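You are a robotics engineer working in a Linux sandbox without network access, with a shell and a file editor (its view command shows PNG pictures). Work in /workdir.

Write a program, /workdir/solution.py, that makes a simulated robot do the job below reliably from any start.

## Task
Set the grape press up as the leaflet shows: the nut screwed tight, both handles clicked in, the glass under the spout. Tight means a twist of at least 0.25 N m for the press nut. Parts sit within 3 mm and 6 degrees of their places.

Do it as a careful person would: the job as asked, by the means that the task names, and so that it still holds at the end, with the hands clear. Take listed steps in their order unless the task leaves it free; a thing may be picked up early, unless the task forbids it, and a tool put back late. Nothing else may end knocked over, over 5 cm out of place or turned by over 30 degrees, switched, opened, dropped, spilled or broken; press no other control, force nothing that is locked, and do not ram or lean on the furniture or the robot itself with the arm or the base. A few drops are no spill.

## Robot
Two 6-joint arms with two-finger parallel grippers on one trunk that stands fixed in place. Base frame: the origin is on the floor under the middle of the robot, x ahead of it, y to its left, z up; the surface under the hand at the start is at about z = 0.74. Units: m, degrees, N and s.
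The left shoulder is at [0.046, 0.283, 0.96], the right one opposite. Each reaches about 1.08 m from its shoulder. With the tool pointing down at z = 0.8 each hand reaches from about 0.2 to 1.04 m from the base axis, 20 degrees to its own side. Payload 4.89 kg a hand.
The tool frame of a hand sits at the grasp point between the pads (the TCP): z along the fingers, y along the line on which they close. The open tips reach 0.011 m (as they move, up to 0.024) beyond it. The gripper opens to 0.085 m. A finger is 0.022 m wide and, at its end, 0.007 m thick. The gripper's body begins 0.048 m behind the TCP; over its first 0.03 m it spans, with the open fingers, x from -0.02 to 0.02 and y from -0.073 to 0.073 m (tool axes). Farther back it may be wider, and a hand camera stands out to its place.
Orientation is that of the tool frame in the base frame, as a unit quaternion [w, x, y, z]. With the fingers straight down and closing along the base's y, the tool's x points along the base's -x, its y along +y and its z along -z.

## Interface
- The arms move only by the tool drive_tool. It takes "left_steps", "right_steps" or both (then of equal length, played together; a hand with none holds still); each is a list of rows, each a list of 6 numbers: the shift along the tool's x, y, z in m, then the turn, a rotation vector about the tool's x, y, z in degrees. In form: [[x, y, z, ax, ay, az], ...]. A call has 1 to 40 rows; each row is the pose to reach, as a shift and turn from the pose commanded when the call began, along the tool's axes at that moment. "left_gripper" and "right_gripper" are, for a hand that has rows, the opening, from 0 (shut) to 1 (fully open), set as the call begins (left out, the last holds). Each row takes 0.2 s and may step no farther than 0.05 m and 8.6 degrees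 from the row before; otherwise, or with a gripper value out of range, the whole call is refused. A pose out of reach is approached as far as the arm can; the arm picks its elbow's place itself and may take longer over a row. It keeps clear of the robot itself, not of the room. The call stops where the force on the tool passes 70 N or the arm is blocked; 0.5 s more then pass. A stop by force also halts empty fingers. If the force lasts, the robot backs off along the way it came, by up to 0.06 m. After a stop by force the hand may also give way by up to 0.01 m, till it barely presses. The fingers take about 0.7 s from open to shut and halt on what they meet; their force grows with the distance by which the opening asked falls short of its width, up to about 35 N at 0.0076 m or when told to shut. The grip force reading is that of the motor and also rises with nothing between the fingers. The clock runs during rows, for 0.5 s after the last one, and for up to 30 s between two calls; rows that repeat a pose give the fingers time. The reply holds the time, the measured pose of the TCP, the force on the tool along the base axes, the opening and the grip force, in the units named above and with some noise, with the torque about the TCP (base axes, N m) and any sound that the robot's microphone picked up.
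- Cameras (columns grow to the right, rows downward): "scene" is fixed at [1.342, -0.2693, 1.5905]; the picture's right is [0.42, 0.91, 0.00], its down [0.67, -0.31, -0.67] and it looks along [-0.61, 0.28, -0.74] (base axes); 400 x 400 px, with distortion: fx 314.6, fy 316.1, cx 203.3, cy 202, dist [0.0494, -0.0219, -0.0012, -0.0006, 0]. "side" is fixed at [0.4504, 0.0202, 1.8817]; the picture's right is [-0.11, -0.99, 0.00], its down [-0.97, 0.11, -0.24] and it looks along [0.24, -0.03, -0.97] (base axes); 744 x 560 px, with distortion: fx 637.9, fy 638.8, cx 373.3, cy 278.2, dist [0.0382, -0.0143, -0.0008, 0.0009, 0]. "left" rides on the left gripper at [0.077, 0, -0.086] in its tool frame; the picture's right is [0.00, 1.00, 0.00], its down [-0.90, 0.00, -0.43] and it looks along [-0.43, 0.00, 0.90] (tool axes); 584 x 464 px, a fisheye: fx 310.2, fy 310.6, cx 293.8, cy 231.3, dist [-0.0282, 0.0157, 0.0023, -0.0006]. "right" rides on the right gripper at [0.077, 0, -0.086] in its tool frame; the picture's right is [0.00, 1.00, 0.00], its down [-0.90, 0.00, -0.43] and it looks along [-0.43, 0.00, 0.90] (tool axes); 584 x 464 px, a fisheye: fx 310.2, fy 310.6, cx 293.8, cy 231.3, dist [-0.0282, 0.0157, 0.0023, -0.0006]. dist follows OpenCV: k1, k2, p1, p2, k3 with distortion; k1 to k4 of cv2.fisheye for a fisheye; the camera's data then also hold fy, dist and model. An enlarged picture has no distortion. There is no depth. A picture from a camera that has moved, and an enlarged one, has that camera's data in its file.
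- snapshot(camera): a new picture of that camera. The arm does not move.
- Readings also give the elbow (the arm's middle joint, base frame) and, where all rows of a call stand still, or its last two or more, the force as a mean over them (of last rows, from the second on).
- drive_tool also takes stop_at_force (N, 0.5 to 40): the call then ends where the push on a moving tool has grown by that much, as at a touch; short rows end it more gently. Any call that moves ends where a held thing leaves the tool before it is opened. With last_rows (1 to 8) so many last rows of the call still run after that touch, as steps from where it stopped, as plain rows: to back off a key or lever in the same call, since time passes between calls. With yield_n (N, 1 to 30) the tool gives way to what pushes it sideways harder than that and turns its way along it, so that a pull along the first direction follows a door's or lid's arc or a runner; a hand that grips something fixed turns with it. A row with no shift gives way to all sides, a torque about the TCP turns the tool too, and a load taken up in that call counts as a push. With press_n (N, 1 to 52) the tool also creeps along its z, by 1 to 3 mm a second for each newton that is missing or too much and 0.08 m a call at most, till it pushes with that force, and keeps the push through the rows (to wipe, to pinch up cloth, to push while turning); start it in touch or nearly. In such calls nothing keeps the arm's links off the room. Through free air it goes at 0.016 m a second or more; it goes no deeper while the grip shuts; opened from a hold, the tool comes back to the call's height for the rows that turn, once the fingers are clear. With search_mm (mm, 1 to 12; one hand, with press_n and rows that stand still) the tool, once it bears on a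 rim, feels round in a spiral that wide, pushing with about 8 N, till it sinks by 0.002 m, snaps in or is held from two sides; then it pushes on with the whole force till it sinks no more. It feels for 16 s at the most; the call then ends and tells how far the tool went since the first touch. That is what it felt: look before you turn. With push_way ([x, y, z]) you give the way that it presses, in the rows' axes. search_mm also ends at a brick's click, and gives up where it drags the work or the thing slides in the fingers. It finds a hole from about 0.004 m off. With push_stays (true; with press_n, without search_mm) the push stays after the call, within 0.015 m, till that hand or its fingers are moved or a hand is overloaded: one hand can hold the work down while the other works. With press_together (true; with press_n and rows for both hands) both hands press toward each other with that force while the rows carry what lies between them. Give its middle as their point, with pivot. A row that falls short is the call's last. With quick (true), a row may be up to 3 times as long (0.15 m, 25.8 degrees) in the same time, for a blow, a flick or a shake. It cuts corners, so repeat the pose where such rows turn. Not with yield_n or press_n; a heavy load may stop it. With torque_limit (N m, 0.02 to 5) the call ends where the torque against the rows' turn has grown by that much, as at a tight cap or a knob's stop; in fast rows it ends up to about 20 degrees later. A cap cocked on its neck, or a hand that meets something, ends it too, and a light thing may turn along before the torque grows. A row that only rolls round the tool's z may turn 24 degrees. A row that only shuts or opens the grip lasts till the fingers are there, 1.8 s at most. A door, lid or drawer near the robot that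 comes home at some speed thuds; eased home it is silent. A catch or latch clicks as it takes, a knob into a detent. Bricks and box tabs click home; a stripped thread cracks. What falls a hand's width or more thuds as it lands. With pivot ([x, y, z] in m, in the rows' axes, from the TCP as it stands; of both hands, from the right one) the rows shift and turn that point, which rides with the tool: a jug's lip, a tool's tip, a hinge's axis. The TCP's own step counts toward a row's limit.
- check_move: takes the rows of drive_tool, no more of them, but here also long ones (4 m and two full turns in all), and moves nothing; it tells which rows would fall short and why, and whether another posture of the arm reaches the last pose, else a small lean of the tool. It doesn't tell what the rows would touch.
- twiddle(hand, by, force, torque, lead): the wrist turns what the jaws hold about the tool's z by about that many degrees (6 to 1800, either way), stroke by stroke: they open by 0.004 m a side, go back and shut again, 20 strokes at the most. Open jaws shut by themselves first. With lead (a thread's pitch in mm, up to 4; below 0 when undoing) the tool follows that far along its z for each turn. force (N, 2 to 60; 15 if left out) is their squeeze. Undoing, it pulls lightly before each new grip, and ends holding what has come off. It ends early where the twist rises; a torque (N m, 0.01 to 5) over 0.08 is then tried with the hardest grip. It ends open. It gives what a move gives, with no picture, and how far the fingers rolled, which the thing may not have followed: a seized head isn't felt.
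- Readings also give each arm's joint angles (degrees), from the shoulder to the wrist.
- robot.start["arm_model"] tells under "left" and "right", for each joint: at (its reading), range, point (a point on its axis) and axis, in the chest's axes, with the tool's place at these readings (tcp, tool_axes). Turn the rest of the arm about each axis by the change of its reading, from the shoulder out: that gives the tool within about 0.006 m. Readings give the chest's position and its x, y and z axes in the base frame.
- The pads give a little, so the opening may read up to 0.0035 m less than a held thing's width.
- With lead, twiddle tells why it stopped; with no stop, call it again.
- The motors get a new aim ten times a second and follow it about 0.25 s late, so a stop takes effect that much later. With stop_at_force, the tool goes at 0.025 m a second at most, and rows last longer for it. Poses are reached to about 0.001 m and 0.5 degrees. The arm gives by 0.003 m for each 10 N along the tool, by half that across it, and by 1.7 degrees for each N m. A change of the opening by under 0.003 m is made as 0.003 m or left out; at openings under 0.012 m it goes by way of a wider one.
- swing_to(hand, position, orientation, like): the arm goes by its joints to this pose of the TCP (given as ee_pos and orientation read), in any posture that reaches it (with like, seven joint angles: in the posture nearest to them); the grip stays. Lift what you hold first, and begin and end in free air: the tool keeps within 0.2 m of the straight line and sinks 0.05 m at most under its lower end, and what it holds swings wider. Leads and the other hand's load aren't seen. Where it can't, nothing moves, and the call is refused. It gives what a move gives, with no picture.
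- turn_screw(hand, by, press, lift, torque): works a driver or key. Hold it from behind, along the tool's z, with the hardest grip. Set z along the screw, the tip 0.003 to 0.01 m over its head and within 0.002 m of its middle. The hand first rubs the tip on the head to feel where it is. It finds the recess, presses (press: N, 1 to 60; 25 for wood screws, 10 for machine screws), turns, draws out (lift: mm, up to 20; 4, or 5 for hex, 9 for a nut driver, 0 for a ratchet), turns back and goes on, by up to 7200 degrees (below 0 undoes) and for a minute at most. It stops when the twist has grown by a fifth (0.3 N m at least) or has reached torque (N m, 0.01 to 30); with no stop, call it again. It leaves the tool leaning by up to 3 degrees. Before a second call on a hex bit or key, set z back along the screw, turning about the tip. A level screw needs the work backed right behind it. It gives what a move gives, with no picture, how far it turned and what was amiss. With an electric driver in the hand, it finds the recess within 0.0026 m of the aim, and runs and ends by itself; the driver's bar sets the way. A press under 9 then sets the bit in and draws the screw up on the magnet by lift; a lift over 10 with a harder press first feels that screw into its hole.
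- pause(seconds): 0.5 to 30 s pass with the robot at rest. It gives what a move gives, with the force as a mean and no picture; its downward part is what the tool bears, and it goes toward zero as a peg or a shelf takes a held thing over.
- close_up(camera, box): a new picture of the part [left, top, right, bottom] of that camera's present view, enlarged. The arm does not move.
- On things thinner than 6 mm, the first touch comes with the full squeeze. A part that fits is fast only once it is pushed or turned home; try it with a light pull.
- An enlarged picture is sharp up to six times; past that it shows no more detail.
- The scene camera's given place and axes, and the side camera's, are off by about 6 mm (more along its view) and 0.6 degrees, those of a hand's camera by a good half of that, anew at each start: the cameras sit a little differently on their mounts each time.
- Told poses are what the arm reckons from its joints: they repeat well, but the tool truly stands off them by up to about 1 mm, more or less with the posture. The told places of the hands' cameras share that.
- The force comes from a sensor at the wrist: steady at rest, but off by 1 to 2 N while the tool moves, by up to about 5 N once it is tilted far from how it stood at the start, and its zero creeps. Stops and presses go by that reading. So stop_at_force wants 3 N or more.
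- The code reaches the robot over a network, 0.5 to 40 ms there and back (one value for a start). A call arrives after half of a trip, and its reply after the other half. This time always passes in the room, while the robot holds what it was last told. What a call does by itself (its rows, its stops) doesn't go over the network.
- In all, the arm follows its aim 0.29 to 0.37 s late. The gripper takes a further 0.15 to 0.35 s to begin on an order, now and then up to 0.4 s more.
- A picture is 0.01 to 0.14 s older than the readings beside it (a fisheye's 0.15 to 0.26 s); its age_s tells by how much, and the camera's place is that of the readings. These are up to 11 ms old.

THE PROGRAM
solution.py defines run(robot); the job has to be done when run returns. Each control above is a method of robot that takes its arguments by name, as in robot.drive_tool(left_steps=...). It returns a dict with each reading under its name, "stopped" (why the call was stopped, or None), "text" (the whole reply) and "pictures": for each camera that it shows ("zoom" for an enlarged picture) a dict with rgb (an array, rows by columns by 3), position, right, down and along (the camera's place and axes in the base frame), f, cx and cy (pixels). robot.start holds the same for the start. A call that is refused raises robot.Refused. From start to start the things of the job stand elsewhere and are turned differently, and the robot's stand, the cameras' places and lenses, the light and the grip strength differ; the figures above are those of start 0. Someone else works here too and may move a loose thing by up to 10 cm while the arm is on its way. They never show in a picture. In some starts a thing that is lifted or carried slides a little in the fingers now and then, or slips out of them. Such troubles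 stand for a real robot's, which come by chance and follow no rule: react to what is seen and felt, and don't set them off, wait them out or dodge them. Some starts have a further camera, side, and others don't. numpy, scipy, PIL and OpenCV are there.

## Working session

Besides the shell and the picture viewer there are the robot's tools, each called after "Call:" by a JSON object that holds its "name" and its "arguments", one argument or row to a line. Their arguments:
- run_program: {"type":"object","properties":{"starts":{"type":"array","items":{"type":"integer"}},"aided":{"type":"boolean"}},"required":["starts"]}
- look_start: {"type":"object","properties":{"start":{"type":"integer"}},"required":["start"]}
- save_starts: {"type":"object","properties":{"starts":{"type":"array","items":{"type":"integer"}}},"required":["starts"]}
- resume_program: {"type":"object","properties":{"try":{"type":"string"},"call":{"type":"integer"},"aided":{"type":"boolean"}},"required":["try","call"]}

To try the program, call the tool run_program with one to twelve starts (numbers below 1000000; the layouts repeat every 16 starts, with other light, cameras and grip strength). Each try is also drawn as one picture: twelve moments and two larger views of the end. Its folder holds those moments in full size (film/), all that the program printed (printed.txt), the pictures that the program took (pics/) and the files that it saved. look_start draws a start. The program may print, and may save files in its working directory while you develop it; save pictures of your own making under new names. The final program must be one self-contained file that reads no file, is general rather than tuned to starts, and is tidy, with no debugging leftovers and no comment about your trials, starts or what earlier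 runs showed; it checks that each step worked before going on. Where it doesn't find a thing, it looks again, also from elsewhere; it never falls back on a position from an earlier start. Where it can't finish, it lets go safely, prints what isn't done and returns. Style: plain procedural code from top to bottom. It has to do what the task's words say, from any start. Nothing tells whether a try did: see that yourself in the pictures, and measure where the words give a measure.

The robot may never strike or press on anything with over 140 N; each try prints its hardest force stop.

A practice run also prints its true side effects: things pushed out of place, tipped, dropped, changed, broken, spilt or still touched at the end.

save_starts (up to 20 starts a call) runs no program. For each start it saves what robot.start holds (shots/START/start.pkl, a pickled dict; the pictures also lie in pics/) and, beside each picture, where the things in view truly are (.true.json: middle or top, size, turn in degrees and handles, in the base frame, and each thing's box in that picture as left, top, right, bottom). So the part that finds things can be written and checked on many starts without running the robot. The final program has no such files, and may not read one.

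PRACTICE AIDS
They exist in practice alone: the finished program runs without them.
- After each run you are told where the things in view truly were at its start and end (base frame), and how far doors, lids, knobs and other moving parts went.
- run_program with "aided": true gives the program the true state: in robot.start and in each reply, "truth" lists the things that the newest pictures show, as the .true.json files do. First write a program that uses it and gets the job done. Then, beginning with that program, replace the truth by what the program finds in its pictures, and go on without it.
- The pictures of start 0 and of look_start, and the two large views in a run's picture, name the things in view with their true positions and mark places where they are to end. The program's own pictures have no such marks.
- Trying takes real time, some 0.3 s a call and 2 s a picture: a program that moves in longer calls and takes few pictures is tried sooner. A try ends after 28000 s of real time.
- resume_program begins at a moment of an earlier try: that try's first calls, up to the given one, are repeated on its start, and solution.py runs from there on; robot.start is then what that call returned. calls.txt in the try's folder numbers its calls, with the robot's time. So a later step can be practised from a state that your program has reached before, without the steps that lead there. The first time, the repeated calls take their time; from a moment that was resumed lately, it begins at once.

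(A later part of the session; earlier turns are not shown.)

```bash
cd /workdir && cat src/80_steps*
```

```text
# ---------------------------------------------------------------- checking the work

SLOT_PLAY = 4


def occupant(job, seat):
    return next((part for part in job.parts if part.seat is seat), None)


def layer(job, number):
    return [seat for seat in job.seats if seat.layer == number]


def column(job, number):
    """The seats of a layer; in the stack, with all those beneath it."""
    return [seat for seat in job.seats if seat.layer == number or 0 < seat.layer < number <= NUT_LAYER]


def upright(pose, place):
    """The upright pose over a place, with this pose's height and heading."""
    return frame((*place[:2], pose[2, 3]), turn((0, 0, heading(pose[:3, 0]))))


def place_of(job, seat):
    """Where a seat is on the press; those of the handles go with the nut."""
    if seat.kind is HANDLE_KIND:
        return upright(on_press(job, job.nut), (0, 0)) @ seat.pose
    return seat.pose


def drifts(job, seat):
    """For each part that a block's notches are to straddle: how far it lies off, along the block, where they cross."""
    found = {}
    for lower in layer(job, seat.layer - 1):
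        part = occupant(job, lower)
        crossing = apply(lower.pose, part.model.middle) + seat.pose[:3, 3] * (1, 1, 0)
        places = [apply(on_press(job, part) @ alike @ inverse(lower.pose), crossing) for alike in part.kind.alike]
        found[part] = min((place - crossing for place in places), key=np.linalg.norm) @ seat.pose[:3, 0]
    return found


def goal_of(job, seat):
    """Where a part is best brought: a block goes with the layer beneath it."""
    return seat.pose @ shift(np.mean([*drifts(job, seat).values()])) if seat.kind is BLOCK_KIND else place_of(job, seat)


def sits_well(job, part):
    """Whether a part is near its place; the first tries at a seat are held to a closer measure."""
    seat, pose = part.seat, on_press(job, part)
    place = place_of(job, seat)
    gap = apply(pose, part.model.middle) - apply(place, part.model.middle)
    gap[2] -= np.clip(gap[2], -seat.travel, 0)
    angle = angle_between(pose[:3, 2], UP)
    if part.kind in (GRATE_KIND, HALF_KIND, BLOCK_KIND):
        angle = min(np.degrees(np.linalg.norm(difference(pose @ alike, place)[3:])) for alike in part.kind.alike)
    angle -= SLOT_PLAY * (part.kind is GRATE_KIND)
    print("SITS", part.kind.name, (gap * 1000).round(1), round(angle, 1))  #dev
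    strictness = 0.75 if seat.misses < 2 and not part.proven else 1
    return np.linalg.norm(gap) < 3 * MM * strictness and angle < 6 * strictness


def judge(job, views, parts, thorough):
    """Those of these mounted parts that the views show, and those that are in place. A part that was proven
    and bears parts that sit well must still be level, and counts as in place even if they hide it."""
    seen, good = [], []
    headings = [spin(z=angle) for angle in range(12, 180, 12)]
    shifts = [shift(x, y) for x, y in product((-0.012, 0, 0.012), repeat=2) if x or y]
    for part in parts[::-1]:
        load = [other for other in parts if part.seat.layer < other.seat.layer < NUT_LAYER]
        pinned = bool(part.proven and load and all(other in good for other in load))
        twins = headings if part is job.nut else () if part.proven else part.kind.twins
        if refit(job, views, part, twins, pinned) or thorough and not pinned and refit(job, views, part, shifts):
            seen.append(part)
        if sits_well(job, part) if part in seen else pinned:
            good.append(part)
    return seen, good


def inspect(arm, seats):
    """Look at the parts in these seats; those that aren't in place count as loose again. Returns whether all are."""
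    job = arm.job
    parts = [occupant(job, seat) for seat in seats if occupant(job, seat)]
    for count in (2, 4) if parts else ():
        views = close_views(arm, parts[-1], (30, 45), count, 0.085)
        refit_press(job, views, 0.002)
        seen, good = judge(job, views, parts, count > 2)
        if len(good) == len(parts):
            break
    for part in parts:
        part.proven = part in good
        if not part.proven:
            print("The", part.kind.name, "isn't in its place.")
            part.seat.misses += 1
            part.seat = None
            if part not in seen:
                lose(part)
    return all(part.seat for part in parts)


def audit(arm):
    """Check the press and what is mounted on it, but for a stack that the nut has closed."""
    job = arm.job
    sight_press(arm)
    search_press(arm)
    for number in (HANDLE_LAYER if job.closed else NUT_LAYER, 0, HANDLE_LAYER + 1):
        if not inspect(arm, column(job, number)):
            search_press(arm)


# ---------------------------------------------------------------- the nut and the handles

THREAD_PITCH = 0.0017
NUT_HOME = 0.2037
NUT_TORQUE = 0.42


def twist(arm, angle, **options):
    """Turn the tool and the nut clockwise about the spindle; returns whether that was stopped."""
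    start, axis, nut = arm.aim, arm.job.press.pose, arm.job.nut
    count = int(angle / 6) + 1
    poses = [axis @ spin(z=-angle * (k + 1) / count) @ inverse(axis) @ start for k in range(count)]
    stopped = drive(arm, poses + poses[-1:] * 2, **options)
    turned = (heading(start[:3, 1]) - heading(arm.aim[:3, 1]) + 90) % 360 - 90
    nut.pose = nut.pose @ spin(z=-turned)
    nut.pose[2, 3] = max(nut.pose[2, 3] - THREAD_PITCH * turned / 360, axis[2, 3] + NUT_HOME)
    return stopped is not None


def grip_nut(arm):
    """Grip the nut's hub with the wrist wound back; returns what the torque reads with free fingers."""
    job, grip = arm.job, NUT_KIND.grips[0]
    job.nut.pose = upright(job.nut.pose, job.press.pose[:3, 3])
    tool = min((job.nut.pose @ alike @ grip.pose for alike in NUT_KIND.alike),
               key=lambda tool: abs(posture(arm, tool).roll + 75))
    go_to(arm, raised(tool, 0.03), grip.width + TAKING_SPARE)
    if feel(arm, tool, 6, 0.004) and (arm.aim - tool)[2, 3] > 0.004:
        raise RuntimeError("the fingers didn't get round the nut")
    zero = reading(arm, "torque")[2]
    drive(arm, [arm.aim] * 4, 0)
    return zero


def tighten(arm, nut):
    """Screw the nut down stroke by stroke, and turn on in small steps until it takes the full twist."""
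    arm.job.closed = True
    for _ in range(24):
        zero, felt = grip_nut(arm), 0
        stopped = twist(arm, min(180, 160 - posture(arm, arm.aim).roll), press_n=3, torque_limit=0.15)
        print("stroke", arm.opening, round(posture(arm, arm.aim).roll), show(on_press(arm.job, nut)), reading(arm, "torque"), reading(arm, "wrist_force"))  #dev
        for _ in range(15 if stopped else 0):
            if felt > NUT_TORQUE or posture(arm, arm.aim).roll > 165:
                break
            twist(arm, 4)
            felt = reading(arm, "torque")[2] - zero
            print("fine", round(felt, 2), reading(arm, "wrist_force"))  #dev
        drive(arm, [arm.aim] * 3, arm.opening + TAKING_SPARE)
        glide(arm, straight(arm.aim, raised(arm.aim, 0.03), 0.015))
        if felt > NUT_TORQUE:
            break
    if not inspect(arm, [nut.seat]) or felt < NUT_TORQUE or on_press(arm.job, nut)[2, 3] > NUT_HOME + 2.5 * MM:
        raise RuntimeError("the nut isn't tight")
    print(f"The nut is tight at {felt:.2f} N m.")


def click(arm, handle):
    """Press the handle home with the tips of the shut fingers."""
    job = arm.job
    top = apply(job.press.pose @ place_of(job, handle.seat), (0, 0, HANDLE.corners[:, 2].max()))
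    tools = fingertip_poses(arm, top, (top - arm.base) * (1, 1, 0), [0.03 * UP], obstacles(arm, handle))
    if not tools:
        raise RuntimeError("the handle is out of reach")
    tool = tools[0]
    go_to(arm, raised(tool, 0.03), 0)
    if not feel(arm, raised(tool, -0.007), 4, 0.002):
        raise RuntimeError("the handle isn't to be felt")
    print("top", ((arm.aim - tool)[:3, 3] * 1000).round(1))  #dev
    for force in (20, 27, 34):
        press_down(arm, [arm.aim] * 6, force)
        print("push", force, ((arm.aim - tool)[:3, 3] * 1000).round(1), reading(arm, "wrist_force"))  #dev
        if snapped := "snap" in job.reply["text"]:
            break
    sunk = (arm.aim - tool)[2, 3] < 0.5 * MM
    glide(arm, straight(arm.aim, raised(tool, 0.04), 0.01))
    if not (inspect(arm, layer(job, HANDLE_LAYER)) and (snapped or sunk)):
        raise RuntimeError("the handle hasn't clicked in")
    print("A handle has clicked in." if snapped else "A handle is pressed home.")


# ---------------------------------------------------------------- the job

NUT_LAYER = 5
HANDLE_LAYER = 6


def make_seat(number, kind, place, yaw, way, slack=3, travel=0, fasten=None):
    """A place for a part, and the offsets by which the part gets there, in the press's frame (mm).
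    It may come to rest within slack of that height, and goes down by travel as it is fastened."""
    return Record(layer=number, kind=kind, pose=frame(np.array(place) * MM, turn((0, 0, yaw))), way=np.array(way) * MM,
                  slack=slack * MM, travel=travel * MM, fasten=fasten, misses=0, jams=0)


def leaflet_steps():
    """The seats in the leaflet's order."""
    return [make_seat(0, GRATE_KIND, (92.5, 0, 78.3), 0, [(25, 0, 155), (5, 0, 60), (0, 0, 23)], 6),
            *[make_seat(1, HALF_KIND, (0, 0, 130), 90 - 90 * side,
                        [(0, 14 * side, 110), (0, 14 * side, 30), (0, 0, 22)], 4) for side in BOTH],
            *[make_seat(2, BLOCK_KIND, (27 * side, 0, 162), 90, [(0, 0, 80), (0, 0, 12)]) for side in BOTH],
            *[make_seat(3, BLOCK_KIND, (0, 27 * side, 174.2), 0, [(0, 0, 68), (0, 0, 12)]) for side in BOTH],
            make_seat(4, PLATE_KIND, (0, 0, 183.6), 0, [(0, 0, 70), (0, 0, 48)]),
            make_seat(5, NUT_KIND, (0, 0, 214), 0, [(0, 0, 40), (0, 0, 18)], 4, 11, tighten),
            *[make_seat(6, HANDLE_KIND, (48 * side, 0, 37), 0, [(0, 0, 45), (0, 0, 19)], 4, 1, click) for side in BOTH],
            make_seat(7, GLASS_KIND, (133, 0, 14), 0, [(17, 0, 55), (12, 0, 6)])]


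def make_thing(kind):
    """A thing whose place isn't known yet. A part has a seat once it is mounted, is proven once it has been
    seen there, and is fast once it is screwed down or clicked in."""
    return Record(kind=kind, model=kind.model, pose=None, last_seen=None, source=None, tried=[],
                  seat=None, proven=False, fast=False)


def make_job(robot):
    job = Record(robot=robot, reply=robot.start, seats=leaflet_steps(), doubts=[], surveyed=False, closed=False)
    job.press, job.leaflet, *job.boards = map(make_thing, (PRESS_KIND, LEAFLET_KIND, BOARD_KIND, BOARD_KIND))
    job.fixtures = [make_thing(kind) for kind in (HOLDER_KIND, STAND_KIND, STAND_KIND)]
    job.parts = [make_thing(kind) for kind in PART_KINDS for _ in range(kind.count)]
    table = Record(kind=None, model=TABLE, pose=shift(z=TABLE_HEIGHT))
    job.things = [table, job.press, job.leaflet, *job.boards, *job.fixtures, *job.parts]
    job.grate, job.nut, job.holder = (next(thing for thing in job.things if thing.kind is kind)
                                      for kind in (GRATE_KIND, NUT_KIND, HOLDER_KIND))
    job.arms = [make_arm(job, name) for name in ("left", "right")]
    return job


def get_bearings(job):
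    """Calibrate the cameras and find everything on the table."""
    for arm in job.arms:
        arm.correction = np.eye(4)
        park(arm)
    find_press(job.arms[0])
    sights, views = find_leaflet(job), []
    for arm in job.arms:
        views += survey(arm, NEAR_PLACES)
        park(arm)
    for arm in job.arms:
        calibrate(arm)
        park(arm)
    for view in sights + views:
        view.camera = view.camera @ view.arm.correction
    if sights:
        job.leaflet.pose = best_fit(sights, LEAFLET_KIND, job.leaflet.pose, 0.012).pose
        print("refound leaflet", show(job.leaflet.pose))  #dev
    find_parts(job, views, SEARCH_ORDER[:5])
    find_boards(job, views)
    find_parts(job, views)
    job.grate.pose = job.holder.pose
    if any(part.pose is None for part in job.parts):
        search_table(job)
    job.surveyed = True


def open_seats(job):
    """The seats whose parts are missing or not yet fastened."""
    return [seat for seat in job.seats if not occupant(job, seat) or seat.fasten and not occupant(job, seat).fast]


def working_arm(job):
    """The arm that is nearer to the press; the other one is sent out of its way."""
    arm = min(job.arms, key=lambda arm: np.linalg.norm((arm.aim - job.press.pose)[:2, 3]))
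    park(other_arm(arm))
    return arm


def in_the_way(job, seat):
    """The parts that have to come off the press before this seat is filled, the topmost first."""
    parts = [part for part in job.parts if part.pose is not None and lies_on_press(job, part)
             and (not part.seat or 0 < seat.layer < part.seat.layer)]
    if [part.kind for part in parts] == [seat.kind] and not parts[0].seat and all(part.pose is not None for part in job.parts):
        return []
    return sorted(parts, key=lambda part: -centre_of(part)[2])


def fill(job, seat):
    """Do the next thing that this seat needs."""
    part = occupant(job, seat)
    if part:
        arm = min(job.arms, key=lambda arm: np.linalg.norm(centre_of(part) - arm.base))
        park(other_arm(arm))
        seat.fasten(arm, part)
        part.fast = True
    elif seat.jams > 1 and seat.kind is BLOCK_KIND:
        seat.jams, off = 0, drifts(job, seat)
        max(off, key=lambda lower: abs(off[lower])).seat = None
    elif cover := in_the_way(job, seat):
        clear_away(job, cover[0])
    elif not inspect(mount(job, seat), column(job, seat.layer)):
        raise RuntimeError("a part has to be set again")


def recover(job):
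    """After a setback: empty the hands and, if one of them was at the press, check what stands there."""
    arm = working_arm(job)
    at_press = np.linalg.norm((arm.aim - job.press.pose)[:2, 3]) < 0.2
    for each in job.arms:
        if each.held:
            put_aside(each)
    for seat, part in product(open_seats(job)[:1], job.parts):
        place = job.press.pose @ place_of(job, seat)
        if (part.kind is seat.kind and part.pose is None and part.last_seen is not None and not occupant(job, seat)
                and np.linalg.norm((part.last_seen - place[:3, 3])[:2]) < 0.05):
            part.pose, part.seat, part.proven, part.fast = place, seat, False, False
    if at_press:
        audit(arm)


def work(job):
    """Take the steps in their order and check the whole at the end; returns whether that check was passed.
    A step is given up after eight setbacks."""
    setbacks, shaken, checked = Counter(), False, False
    while max(setbacks.values(), default=0) < 8 and not checked:
        try:
            if not job.surveyed:
                get_bearings(job)
                freeze(job, "bearings")  #dev
            elif shaken:
                recover(job)
            elif open_seats(job):
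                fill(job, open_seats(job)[0])
                freeze(job, "open%d" % len(open_seats(job)))  #dev
            else:
                audit(working_arm(job))
                checked = not open_seats(job)
            shaken = False
        except Exception as setback:
            print("Setback:", setback)
            setbacks[len(open_seats(job))] += 1
            shaken = True
            freeze(job, "setback%d" % setbacks.total())  #dev
    return checked


def withdraw(job):
    """Put down what is still held and take the hands away."""
    for arm in job.arms:
        try:
            if arm.held:
                set_down(arm)
            park(arm)
        except Exception as setback:
            print("Setback:", setback)


def run(robot):
    job = make_job(robot)
    checked = work(job)
    withdraw(job)
    for seat in open_seats(job):
        print("Not done: the", seat.kind.name, "isn't", "fastened." if occupant(job, seat) else "in its place.")
    print("The press is set up." if checked else "Not done: the last check of the whole.")
```

```bash
cd /workdir && cat src/70_hold*
```

```text
# ---------------------------------------------------------------- planning grips

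TAKING_SPARE = 0.012
LEAVING_SPARE = 0.008
BACK = shift(z=-0.045)
LIFT = 0.05


def merit(arm, poses, opening, things):
    """How well the hand fits at these poses: by its least room, its ease and its roll. None if it doesn't."""
    stances = [posture(arm, pose) for pose in poses]
    ease, free = min(stance.ease for stance in stances), 0.006
    for pose in poses if ease > 0.05 else ():
        free = room(arm, pose, hand_at(opening).skin, things, free)
        if free < 0.0008:
            return None
    return -0.004 / free + 2 * min(ease, 0.6) - abs(stances[0].roll) / 300 if ease > 0.05 else None


def sight_is_free(arm, tool, things, margin):
    """Whether the things leave this margin round the first stretch of the camera's sight toward the fingers."""
    return clearance(np.linspace((tool @ arm.mount)[:3, 3], tool[:3, 3], 11)[:7], things, margin) >= margin


def levelling(tool, width):
    """A small turn about the finger tips that brings the line on which they close nearer to level."""
    angle = np.clip(np.degrees(np.arctan(-tool[2, 1] / tool[2, 2])), -15, 15)
    return shift(z=tip_reach(width) - 0.005) @ spin(x=angle) @ shift(z=0.005 - tip_reach(width))


def holds(arm, part, pose, grips, spare, offsets=(LIFT * UP,), askew=False):
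    """The grips with which the hand fits round the part at this pose and at these offsets from it, each with
    its merit and the fingers' opening, for each of the poses that are the same to the part; the best first.
    With askew, the fingers may come at a leaning part a little askew and turn it into line as they close."""
    things, found = obstacles(arm, part), []
    if len(part.kind.alike) > 2 and angle_between(pose[:3, 2], UP) > 2:
        level = unit(np.cross(UP, pose[:3, 2]))
        pose = frame(pose[:3, 3], np.array([np.cross(level, pose[:3, 2]), level, pose[:3, 2]]).T)
    for grip, alike in product(grips, part.kind.alike):
        square = pose @ alike @ grip.pose
        ways = [(np.eye(4), spare, 0, things), (np.eye(4), spare / 2, 2, things)] if square[2, 2] < -0.2 else []
        if ways and askew and 0.12 < abs(square[2, 1]) < 0.6:
            ways.append((levelling(square, grip.width), spare, 3, things + [part]))
        for skew, gap, fine, around in ways:
            tool = square @ skew
            poses = [tool, tool @ shift(z=-0.02), tool @ BACK] + [shift(*offset) @ tool for offset in offsets]
            worth = merit(arm, poses, grip.width + gap, around)
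            if worth is not None:
                worth -= fine + grip.cost + 3 * part.tried.count(grip) + (not sight_is_free(arm, tool, things, 0.025))
                found.append(Record(grip=grip, pose=pose @ alike, skew=skew, opening=grip.width + gap, merit=worth))
                break
    return sorted(found, key=lambda hold: -hold.merit)


def way_out(job, part):
    """The offsets by which a part is lifted; from under the tray or the spout it is drawn outward first.
    None if there is no such way."""
    if lies_on_press(job, part):
        return [LIFT * UP]
    skin, outward = apply(part.pose, part.model.skin), unit((centre_of(part) - job.press.pose[:3, 3]) * (1, 1, 0))
    for way in np.outer((0, 0.015, 0.03, 0.05), outward):
        low = [way * share + 4 * MM * UP for share in (0.5, 1) if way.any()]
        if all(clearance(skin + offset, [job.press], MM) > 0 for offset in low) and all(
                clearance(skin + way + height * UP, [job.press], 3 * MM) > 2 * MM for height in (0.02, 0.035, LIFT)):
            return low[1:] + [way + LIFT * UP]
    return None


def ways_to_take(arm, part):
    lifts = way_out(arm.job, part)
    return holds(arm, part, part.pose, part.kind.grips, TAKING_SPARE, lifts, askew=True) if lifts else []


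def before(hold):
    """The tool's pose from which the fingers advance to a hold."""
    return hold.pose @ hold.grip.pose @ hold.skew @ BACK


def fingertip_poses(arm, point, away, offsets, things):
    """Poses that lay the tips of the shut fingers on a point from above, if need be slanting in the level
    direction away, and that are free at these offsets too; the best first."""
    found = []
    for slant, roll in product((0, 12, 24, 36), range(-120, 121, 20)):
        way = unit(np.tan(np.radians(slant)) * unit(away) - UP)
        tool = rolled(arm, point - way * tip_reach(0), way, roll)
        worth = merit(arm, [shift(*offset) @ tool for offset in [0.002 * UP, *offsets]], 0, things)
        if worth is not None:
            found.append((worth - slant / 12, tool))
    return [tool for _, tool in sorted(found, key=lambda pair: -pair[0])]


def best_per_grip(found):
    return {hold.grip: hold for hold in found[::-1]}


def plans_between(starts, ends):
    """Pairs of holds with the same grip, the best first."""
    ends = best_per_grip(ends)
    plans = [(start, ends[start.grip]) for start in starts if start.grip in ends]
    return sorted(plans, key=lambda plan: -plan[0].merit - plan[1].merit)


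def standing_things(arm, part):
    return [thing for thing in obstacles(arm, part) if thing.model not in (TABLE, BOARD)]


def free_spots(arm, part):
    """The freest spots of the arm's parts board."""
    job, things = arm.job, standing_things(arm, part)
    boards = [board for board in job.boards if board.pose is not None and (board.pose - job.press.pose)[1, 3] * arm.side > 0]
    spots = [apply(board.pose, (x, y, BOARD_HEIGHT)) for board in boards
             for x in np.linspace(-0.085, 0.085, 5) for y in np.linspace(-0.07, 0.07, 5)]
    return sorted(spots, key=lambda spot: -clearance(spot + np.outer((0.01, 0.05, 0.1), UP), things, 0.13))[:4]


def free_places(arm, part):
    """Poses in which the part could be put down on the freest spots."""
    things, poses = standing_things(arm, part), []
    for spot, yaw in product(free_spots(arm, part), range(0, 360, 45)):
        pose = resting(part.model, turn((0, 0, yaw)) @ turn((*part.kind.rests[0][:2], 0)), spot)
        if clearance(apply(pose, part.model.skin), things, 0.011) > 0.01:
            poses.append(pose)
    return poses


def plans_aside(arm, part, starts, ends=None):
    """Plans that put the part on the board; if ends are given, so that it can be taken there for one of them."""
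    choices = []
    for pose in free_places(arm, part):
        plans = plans_between(starts, holds(arm, part, pose, best_per_grip(starts), LEAVING_SPARE))
        onward = plans
        if plans and ends:
            onward = plans_between(holds(arm, part, pose, best_per_grip(ends), TAKING_SPARE), ends)
        if onward:
            choices.append((sum(hold.merit for hold in plans[0] + onward[0]), plans))
        if len(choices) == 6:
            break
    return max(choices, key=lambda choice: choice[0], default=(0, []))[1]


def hands_apart(first, second):
    """Whether two hands, each a tool's pose and an opening, can come and go without touching."""
    hands = [Record(model=hand_at(first[1]), pose=first[0] @ shift(z=-way)) for way in (0, 0.02, 0.045)]
    return all(clearance(apply(second[0] @ shift(z=-way), hand_at(second[1]).skin), hands, 0.004) > 0.003
               for way in (0, 0.02, 0.045))


def meetings(giver, part, given, wanted):
    """Poses of a part in the air at which both arms can hold it, at these poses in its frame; the best first."""
    job, taker = giver.job, other_arm(giver)
    across = unit(given[:3, 2] - wanted[:3, 2])
    normal = unit(np.cross(across, given[:3, 2] + wanted[:3, 2] - 0.25 * given[:3, 0] - 0.15 * wanted[:3, 0]))
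    level = np.array([-giver.side * Y, -UP, giver.side * X]).T @ np.array([across, np.cross(normal, across), normal])
    choices = []
    for x, y, z, yaw, lean in product((0.55, 0.67), (0.28, -0.28), (0.2, 0.27, 0.34), range(-60, 61, 20), (0, 25, 50, -25)):
        axes = turn((0, 0, yaw)) @ turn((0, -lean, 0)) @ level
        pose = frame((x, job.press.pose[1, 3] + y, TABLE_HEIGHT + z) - axes @ part.model.middle, axes)
        tools = ((giver, pose @ given), (taker, pose @ wanted), (giver, pose @ given @ BACK), (taker, pose @ wanted @ BACK))
        ease = min(posture(arm, tool).ease for arm, tool in tools)
        if ease > 0.2 and all(tool[2, 2] < 0.2 for _, tool in tools):
            choices.append((min(ease, 0.7) - 3 * z - abs(lean) / 250 - max(tool[2, 2] for _, tool in tools) / 2, pose))
    things = obstacles(giver, part)[:-1]
    free = (pose for _, pose in sorted(choices, key=lambda choice: -choice[0])
            if link_room(posture(giver, pose @ given), posture(taker, pose @ wanted)) > 0.03
            and all(stance_room(posture(arm, tool), tool, hand_at(FULLY_OPEN).skin[::3], things, 0.04) > 0.03
                    for arm, tool in ((giver, pose @ given), (taker, pose @ wanted))))
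    return list(islice(free, 3))


def plans_across(giver, part, starts, ends):
    """Plans by which the other arm gets the part from the giver's hand, held as one of the ends needs it."""
    plans = []
    pairs = product(best_per_grip(starts).values(), best_per_grip(ends).values(), part.kind.alike)
    for start, end, alike in sorted(pairs, key=lambda pair: -pair[0].merit - pair[1].merit):
        given, wanted = start.grip.pose, alike @ end.grip.pose
        opening = end.grip.width + TAKING_SPARE
        if angle_between(given[:3, 2], wanted[:3, 2]) > 60 and hands_apart((given, start.opening), (wanted, opening)):
            for pose in meetings(giver, part, given, wanted):
                plans.append((start, end, pose, changed(end, pose=pose @ alike, opening=opening)))
        if len(plans) > 8:
            break
    return plans


# ---------------------------------------------------------------- taking and putting down

def let_go(arm, opening):
    """Open the fingers and draw them back."""
    arm.held = None
    drive(arm, [arm.aim] * 3, opening)
    glide(arm, straight(arm.aim, arm.aim @ BACK, 0.015))


def seize(arm, part, hold, views=()):
    """Look at the part once more from close by, and close the fingers on it."""
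    grip, part.pose = hold.grip, hold.pose
    part.tried.append(grip)
    print("hold", round(hold.merit, 2), round(grip.cost, 2), round(hold.opening - grip.width, 3), turn_vector(hold.skew[:3, :3]).round()[0], grip.pose[:3].round(3).tolist())  #dev
    go_to(arm, before(hold), hold.opening)
    last = [look(arm, centre_of(part), part.model.radius + 0.01)]
    spread = (5, 5, 5, 5, 5, 5) if views else (0.7, 0.7, 0.7, 1, 1, 1)
    views = screened(arm.job, [*views, *last, *last], part)
    pose = fit_pose(views, part.model, part.pose, 0.002, spread)
    borne = support(views[-1:], part.model, pose, slack=2.5)
    print("before taking", step_text(pose, part.pose), round(borne, 2))  #dev
    if borne < 0.7 * part.kind.least:
        lose(part)
        raise RuntimeError(f"the {part.kind.name} has moved")
    if len(part.kind.alike) > 2:
        pose[:3, :3] = swing(part.pose[:3, 2], pose[:3, 2]) @ part.pose[:3, :3]
    part.pose = grounded(arm.job, part, pose)
    goal = part.pose @ grip.pose @ hold.skew
    blocked = feel(arm, goal @ shift(z=2.5 * MM * grip.shallow), 5, 0.004) and np.linalg.norm((arm.aim - goal)[:3, 3]) > 0.003
    short = (inverse(arm.aim) @ goal)[2, 3]
    if not blocked:
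        drive(arm, [arm.aim] * 4, 0)
    print("grip", arm.opening, round(short * 1000, 1), reading(arm, "gripper_force"), reading(arm, "wrist_force"))  #dev
    if blocked or not -0.004 < arm.opening - grip.width < 0.003:
        let_go(arm, hold.opening)
        raise RuntimeError(f"the fingers didn't get round the {part.kind.name}")
    arm.held, arm.grip, arm.grasp = part, grip, shift(z=short) @ inverse(grip.pose)
    part.tried.remove(grip)


def set_down(arm):
    """Lower the held part as it hangs until it touches, and let it go."""
    part = arm.held
    feel(arm, raised(arm.aim, TABLE_HEIGHT + 0.02 - arm.aim[2, 3]), 3, 0.003)
    let_go(arm, arm.opening + LEAVING_SPARE)
    lose(part)


def take(arm, part, plans, views):
    """Seize the part and lift it, by the first plan to which there is a way; returns that plan."""
    plan = next((plan for plan in plans[:8] if route(arm, before(plan[0]), plan[0].opening)), plans[0])
    seize(arm, part, plan[0], views)
    part.source, lifts = centre_of(part), [shift(*offset) @ arm.aim for offset in way_out(arm.job, part) or [LIFT * UP]]
    if any(feel(arm, pose, 12, 0.005) for pose in lifts) or not check_hold(arm):
        part.tried.append(arm.grip)
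        set_down(arm)
        raise RuntimeError(f"the {part.kind.name} doesn't lift well")
    return plan


def check_hold(arm):
    """See how the held part sits in the fingers, and whether it has slid; returns whether it could be made out."""
    part, start, borne = arm.held, arm.grasp, 0
    if not sight_is_free(arm, arm.aim, obstacles(arm), 0.008):
        return True
    view = look(arm, centre_of(part), part.model.radius + 0.01)
    own = [changed(view, camera=arm.mount @ arm.correction, screens=hand_at(arm.opening).screens)]
    text = []  #dev
    for span in (0.3, 4, 10):
        grasp = fit_pose(own, part.model, start, max(span, 1.5) * MM, (span, 0.3, span, 0.3, 2 * span, 1))
        better = support(own, part.model, grasp, slack=2.5)
        text += [step_text(grasp, start), round(better, 2)] if span < 1 or better > 1.1 * borne else []  #dev
        if better > max((1 + span / 24) * borne, 0.65 * part.kind.least):
            arm.grasp, borne = grasp, better
            text.append("SLID" * (span > 1))  #dev
    print("in hand", *text)  #dev
    part.pose = view.tool @ arm.grasp
    return borne > 0


def put_down(arm, pose, opening):
    """Put the held part down at this pose."""
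    part = arm.held
    go_to(arm, raised(pose, LIFT) @ inverse(arm.grasp))
    check_hold(arm)
    glide(arm, straight(arm.aim, raised(pose, LIFT) @ inverse(arm.grasp), 0.01))
    if not feel(arm, raised(pose, 0.01) @ inverse(arm.grasp), 5, 0.004):
        feel(arm, raised(arm.aim, -0.03), 3, 0.001)
    let_go(arm, opening)
    print("put down", part.kind.name, show(part.pose))  #dev


def put_aside(arm):
    """Put the held part on a free spot of the board: in its usual way of lying if that can be done, else as it hangs."""
    part = arm.held
    if check_hold(arm):
        if plans := plans_aside(arm, part, [Record(grip=changed(arm.grip, pose=inverse(arm.grasp)), merit=0)]):
            return put_down(arm, plans[0][1].pose, arm.grip.width + LEAVING_SPARE)
    travel(arm, raised(arm.aim, LIFT))
    for spot in [*free_spots(arm, part), part.source]:
        if travel(arm, rolled(arm, np.r_[spot[:2], arm.aim[2, 3]], -UP, posture(arm, arm.aim).roll)):
            return set_down(arm)
    raise RuntimeError(f"there is no place for the {part.kind.name}")


def clear_away(job, part):
    """Take a part off the press and put it on a board."""
    for arm in sorted(job.arms, key=lambda arm: np.linalg.norm(centre_of(part) - arm.base)):
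        park(other_arm(arm))
        if plans := plans_aside(arm, part, ways_to_take(arm, part)):
            part.seat = None
            end = take(arm, part, plans, ())[1]
            put_down(arm, end.pose, end.opening)
            return search_press(arm)
    raise RuntimeError(f"the {part.kind.name} can't be taken off the press")


def hand_over(giver, part, plans, views):
    """Take the part with one arm and pass it to the other; returns the hold that it is to end in."""
    taker, start = other_arm(giver), take(giver, part, plans, views)[0]
    for _, end, pose, hold in [plan for plan in plans if plan[0] is start]:
        if travel(giver, pose @ inverse(giver.grasp)) and route(taker, before(hold), hold.opening) and check_hold(giver):
            seize(taker, part, changed(hold, pose=part.pose @ inverse(pose) @ hold.pose))
            let_go(giver, start.opening)
            park(giver)
            return end
    part.tried.append(start.grip)
    raise RuntimeError(f"the hands can't meet to turn the {part.kind.name} over")


def rough_holds(arm, part):
    """Ways to pinch a part just as it lies, with fingers that close level, or to lay the shut fingers' tips on it.
    Each has its merit, the tool's pose and the fingers' opening; the best first."""
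    things, centre, found = obstacles(arm), centre_of(part), []
    for azimuth, slant in product(range(0, 360, 15), (0, 25, 45, 60, 68)):
        facing, pitch = frame(centre, turn((0, 0, azimuth))), spin(y=180 - slant)
        skin = apply(inverse(facing) @ part.pose, part.model.skin)
        corners = [(np.array([0, 0, skin[np.hypot(skin[:, 0], skin[:, 1]) < 0.012, 2].max() + 0.004]), False)]
        for ahead in np.linspace(skin[:, 0].min() + 0.008, 0.006, 3):
            top = skin[skin[:, 0] < ahead + 0.005, 2].max()
            corners.append((np.array([ahead, 0, max(top - 0.018, skin[:, 2].min() + 0.002)]), True))
        for (corner, pinch), flip in product(corners, (0, 180)):
            tips = frame(corner) @ pitch @ shift(x=-0.011 if pinch or slant else 0)
            local = apply(inverse(tips), skin)
            between = (np.abs(local[:, 0]) < 0.011) & (local[:, 2] < 0) & (local[:, 2] > -0.037)
            if pinch and (between.sum() < 8 or np.ptp(skin[between, 2]) < 0.005 or np.ptp(local[between, 1]) > 0.07):
                continue
            sides = np.percentile(local[between, 1], (0, 100)) if pinch else np.zeros(2)
            tool = facing @ tips @ shift(y=sides.mean(), z=-tip_reach(0)) @ spin(z=flip)
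            opening = np.ptp(sides) + TAKING_SPARE * pinch
            worth = merit(arm, [tool @ shift(z=-back) for back in (0, 0.02, 0.05, 0.09)], opening, things)
            if worth is not None:
                worth += 4 * pinch - slant / 40 - abs(corner[0]) / 0.02 - opening / 0.04
                found.append(Record(merit=worth, tool=tool, opening=opening))
    return sorted(found, key=lambda hold: -hold.merit)


def plan_drag(arm, part):
    """A rough hold, and the offsets by which it takes the part to a more open place; None if there is none."""
    things, standing = obstacles(arm, part), standing_things(arm, part)
    skin, centre, choice = apply(part.pose, part.model.skin), centre_of(part), rough_holds(arm, part)
    inward = unit(np.r_[arm.job.press.pose[:2, 3] + (0, 0.28 * arm.side), centre[2]] - centre)
    ways = [turn((0, 0, angle)) @ (length * X) for angle in range(0, 360, 20) for length in (0.045, 0.09, 0.13)]
    ways.sort(key=lambda way: 0.15 * np.linalg.norm(way) - 0.1 * way @ inward
              - clearance(centre + way + np.outer((0.03, 0.07, 0.1), UP), standing, 0.08))
    for pinch, way, lift in product((True, False), ways[:24], (3 * MM, 0.016)):
        path = [lift * UP + share * way for share in np.linspace(0, 1, 7)]
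        if (pinch or lift < 0.01) and all(clearance(skin + offset, things, MM) > 0 for offset in path[1:]):
            for hold in [hold for hold in choice if bool(hold.opening) == pinch][:25]:
                poses = [shift(*offset) @ hold.tool for offset in path]
                if merit(arm, poses + [poses[-1] @ BACK], hold.opening, things) is not None:
                    return hold, ([path[0], path[-1]] if pinch else [way])
    return None


def drag(arm, part, hold, offsets):
    """Draw a part that no proper grip fits into the open: pinched, or under the tips of the shut fingers."""
    print("drag", part.kind.name, np.round(offsets, 3).tolist(), show(hold.tool), round(hold.opening, 3), round(hold.merit, 1))  #dev
    go_to(arm, hold.tool @ BACK @ BACK, hold.opening)
    feel(arm, hold.tool, 5, 0.005)
    if hold.opening:
        drive(arm, [arm.aim] * 4, 0)
        print("pinched", arm.opening)  #dev
        for pose in [shift(*offset) @ arm.aim for offset in offsets]:
            feel(arm, pose, 10, 0.005)
        feel(arm, raised(arm.aim, -0.035), 3, 0.002)
    elif feel(arm, raised(arm.aim, -0.012), 3):
        press_down(arm, straight(arm.aim, shift(*offsets[0]) @ arm.aim, 0.003), 4)
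    glide(arm, [raised(arm.aim, 2 * MM)])
    part.pose = shift(*offsets[-1]) @ part.pose
    lose(part)
    let_go(arm, hold.opening)


def fetch(job, seat):
    """Take a part for this seat; if need be, put it down elsewhere first or pass it from hand to hand.
    Returns the arm that has it and the hold that it is to end in."""
    offsets = seat.way @ job.press.pose[:3, :3].T
    for _ in range(4):
        part, near, views = locate(job, seat.kind)
        starts, ends = {}, {}
        for arm in (near, other_arm(near)):
            park(other_arm(arm))
            ends[arm] = holds(arm, part, job.press.pose @ goal_of(job, seat), part.kind.grips, LEAVING_SPARE, offsets)
            starts[arm] = ways_to_take(arm, part)
            print("holds", arm.name, len(starts[arm]), len(ends[arm]))  #dev
            if plans := plans_between(starts[arm], ends[arm]):
                return arm, take(arm, part, plans, views)[1]
        for arm in starts:
            if plans := ends[arm] and plans_aside(arm, part, starts[arm], ends[arm]):
                park(other_arm(arm))
                end = take(arm, part, plans, views)[1]
                put_down(arm, end.pose, end.opening)
                break
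            if plans := plans_across(arm, part, starts[arm], ends[other_arm(arm)]):
                park(other_arm(arm))
                return other_arm(arm), hand_over(arm, part, plans, views)
        else:
            for arm in starts if None in part.tried and any(ends.values()) else ():
                park(other_arm(arm))
                if plan := plan_drag(arm, part):
                    drag(arm, part, *plan)
                    break
            part.tried.append(None)
    raise RuntimeError(f"there is no way to hold the {seat.kind.name}")


# ---------------------------------------------------------------- mounting

PROBES = 1.1 * MM * np.array([(0, 0), (1, 0), (-1, 0), (0, 1), (0, -1), (2, 0), (-2, 0), (1, 1), (-1, -1), (1, -1), (-1, 1),
                              (3, 0), (-3, 0)])


def seat_tool(arm, goal, offset=(0, 0, 0)):
    """The tool's pose with the held part at goal, shifted by offset; both in the press's frame."""
    return arm.job.press.pose @ shift(*offset) @ goal @ inverse(arm.grasp)


def height_over(arm, goal):
    return (on_press(arm.job, arm.held) - goal)[2, 3]


def check_seat(arm, goal):
    """Look at the held part, then at the press round goal; returns whether the press could be made out."""
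    job = arm.job
    if not check_hold(arm):
        raise RuntimeError(f"the {arm.held.kind.name} doesn't sit well in the fingers")
    view = look(arm, apply(job.press.pose, goal[:3, 3] * (0.7, 0.7, 0.8)), 0.1)
    return refit_press(job, [view], 0.003, [part for part in job.parts if part.seat])


def bring(arm, seat, goal):
    """Carry the held part along the seat's way in, looking at both ends of it; returns whether that way was free."""
    go_to(arm, seat_tool(arm, goal, seat.way[0]))
    if not check_seat(arm, goal):
        sight_press(arm)
        go_to(arm, seat_tool(arm, goal, seat.way[0]))
        check_hold(arm)
    if any(feel(arm, seat_tool(arm, goal, offset), 6, 0.006) for offset in seat.way[1:]):
        return False
    check_seat(arm, goal)
    return not feel(arm, seat_tool(arm, goal, seat.way[-1]), 6)


def settle(arm, seat, goal):
    """Lower the held part into its seat; where it lands on a rim, lift it and try a little to the side.
    Returns whether it is in."""
    for number, probe in enumerate(PROBES):
        tool = seat_tool(arm, goal @ shift(*probe), seat.way[-1] * (1, 1, 0))
        if number:
            glide(arm, [raised(arm.aim, 6 * MM)] * 2 + [raised(tool, height_over(arm, goal) + 6 * MM)])
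        feel(arm, raised(tool, -seat.slack), 4, 0.001)
        print("touch", round(height_over(arm, goal) * 1000, 1), reading(arm, "wrist_force"))  #dev
        if height_over(arm, goal) < seat.slack:
            return True
    return False


def slide_in(arm, goal):
    """Slide the held part, which stands on the press's base, to its goal; less far if it rides up there."""
    level = height_over(arm, goal)
    for short in (0, 2 * MM):
        glide(arm, [raised(arm.aim, MM)])
        feel(arm, raised(seat_tool(arm, goal, (short, 0, 0)), height_over(arm, goal)), 3, 0.001)
        feel(arm, raised(arm.aim, -4 * MM), 3, 0.001)
        print("slid", show(on_press(arm.job, arm.held)), round(level * 1000, 1), reading(arm, "wrist_force"))  #dev
        if height_over(arm, goal) < level + 0.8 * MM:
            return


def mount(job, seat):
    """Fetch a part and set it in its seat; returns the arm that did."""
    arm, hold = fetch(job, seat)
    part, goal = arm.held, inverse(job.press.pose) @ hold.pose
    for _ in range(2):
        if bring(arm, seat, goal) and settle(arm, seat, goal):
            if seat.way[-1][0]:
                slide_in(arm, goal)
            let_go(arm, hold.opening)
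            part.seat, part.fast, part.proven, part.tried = seat, False, False, []
            return arm
        glide(arm, straight(arm.aim, raised(arm.aim, max(seat.way[-1][2] - height_over(arm, goal), 0.005)), 0.005))
    part.tried.append(hold.grip)
    seat.jams += 1
    raise RuntimeError(f"the {part.kind.name} doesn't go in")
```

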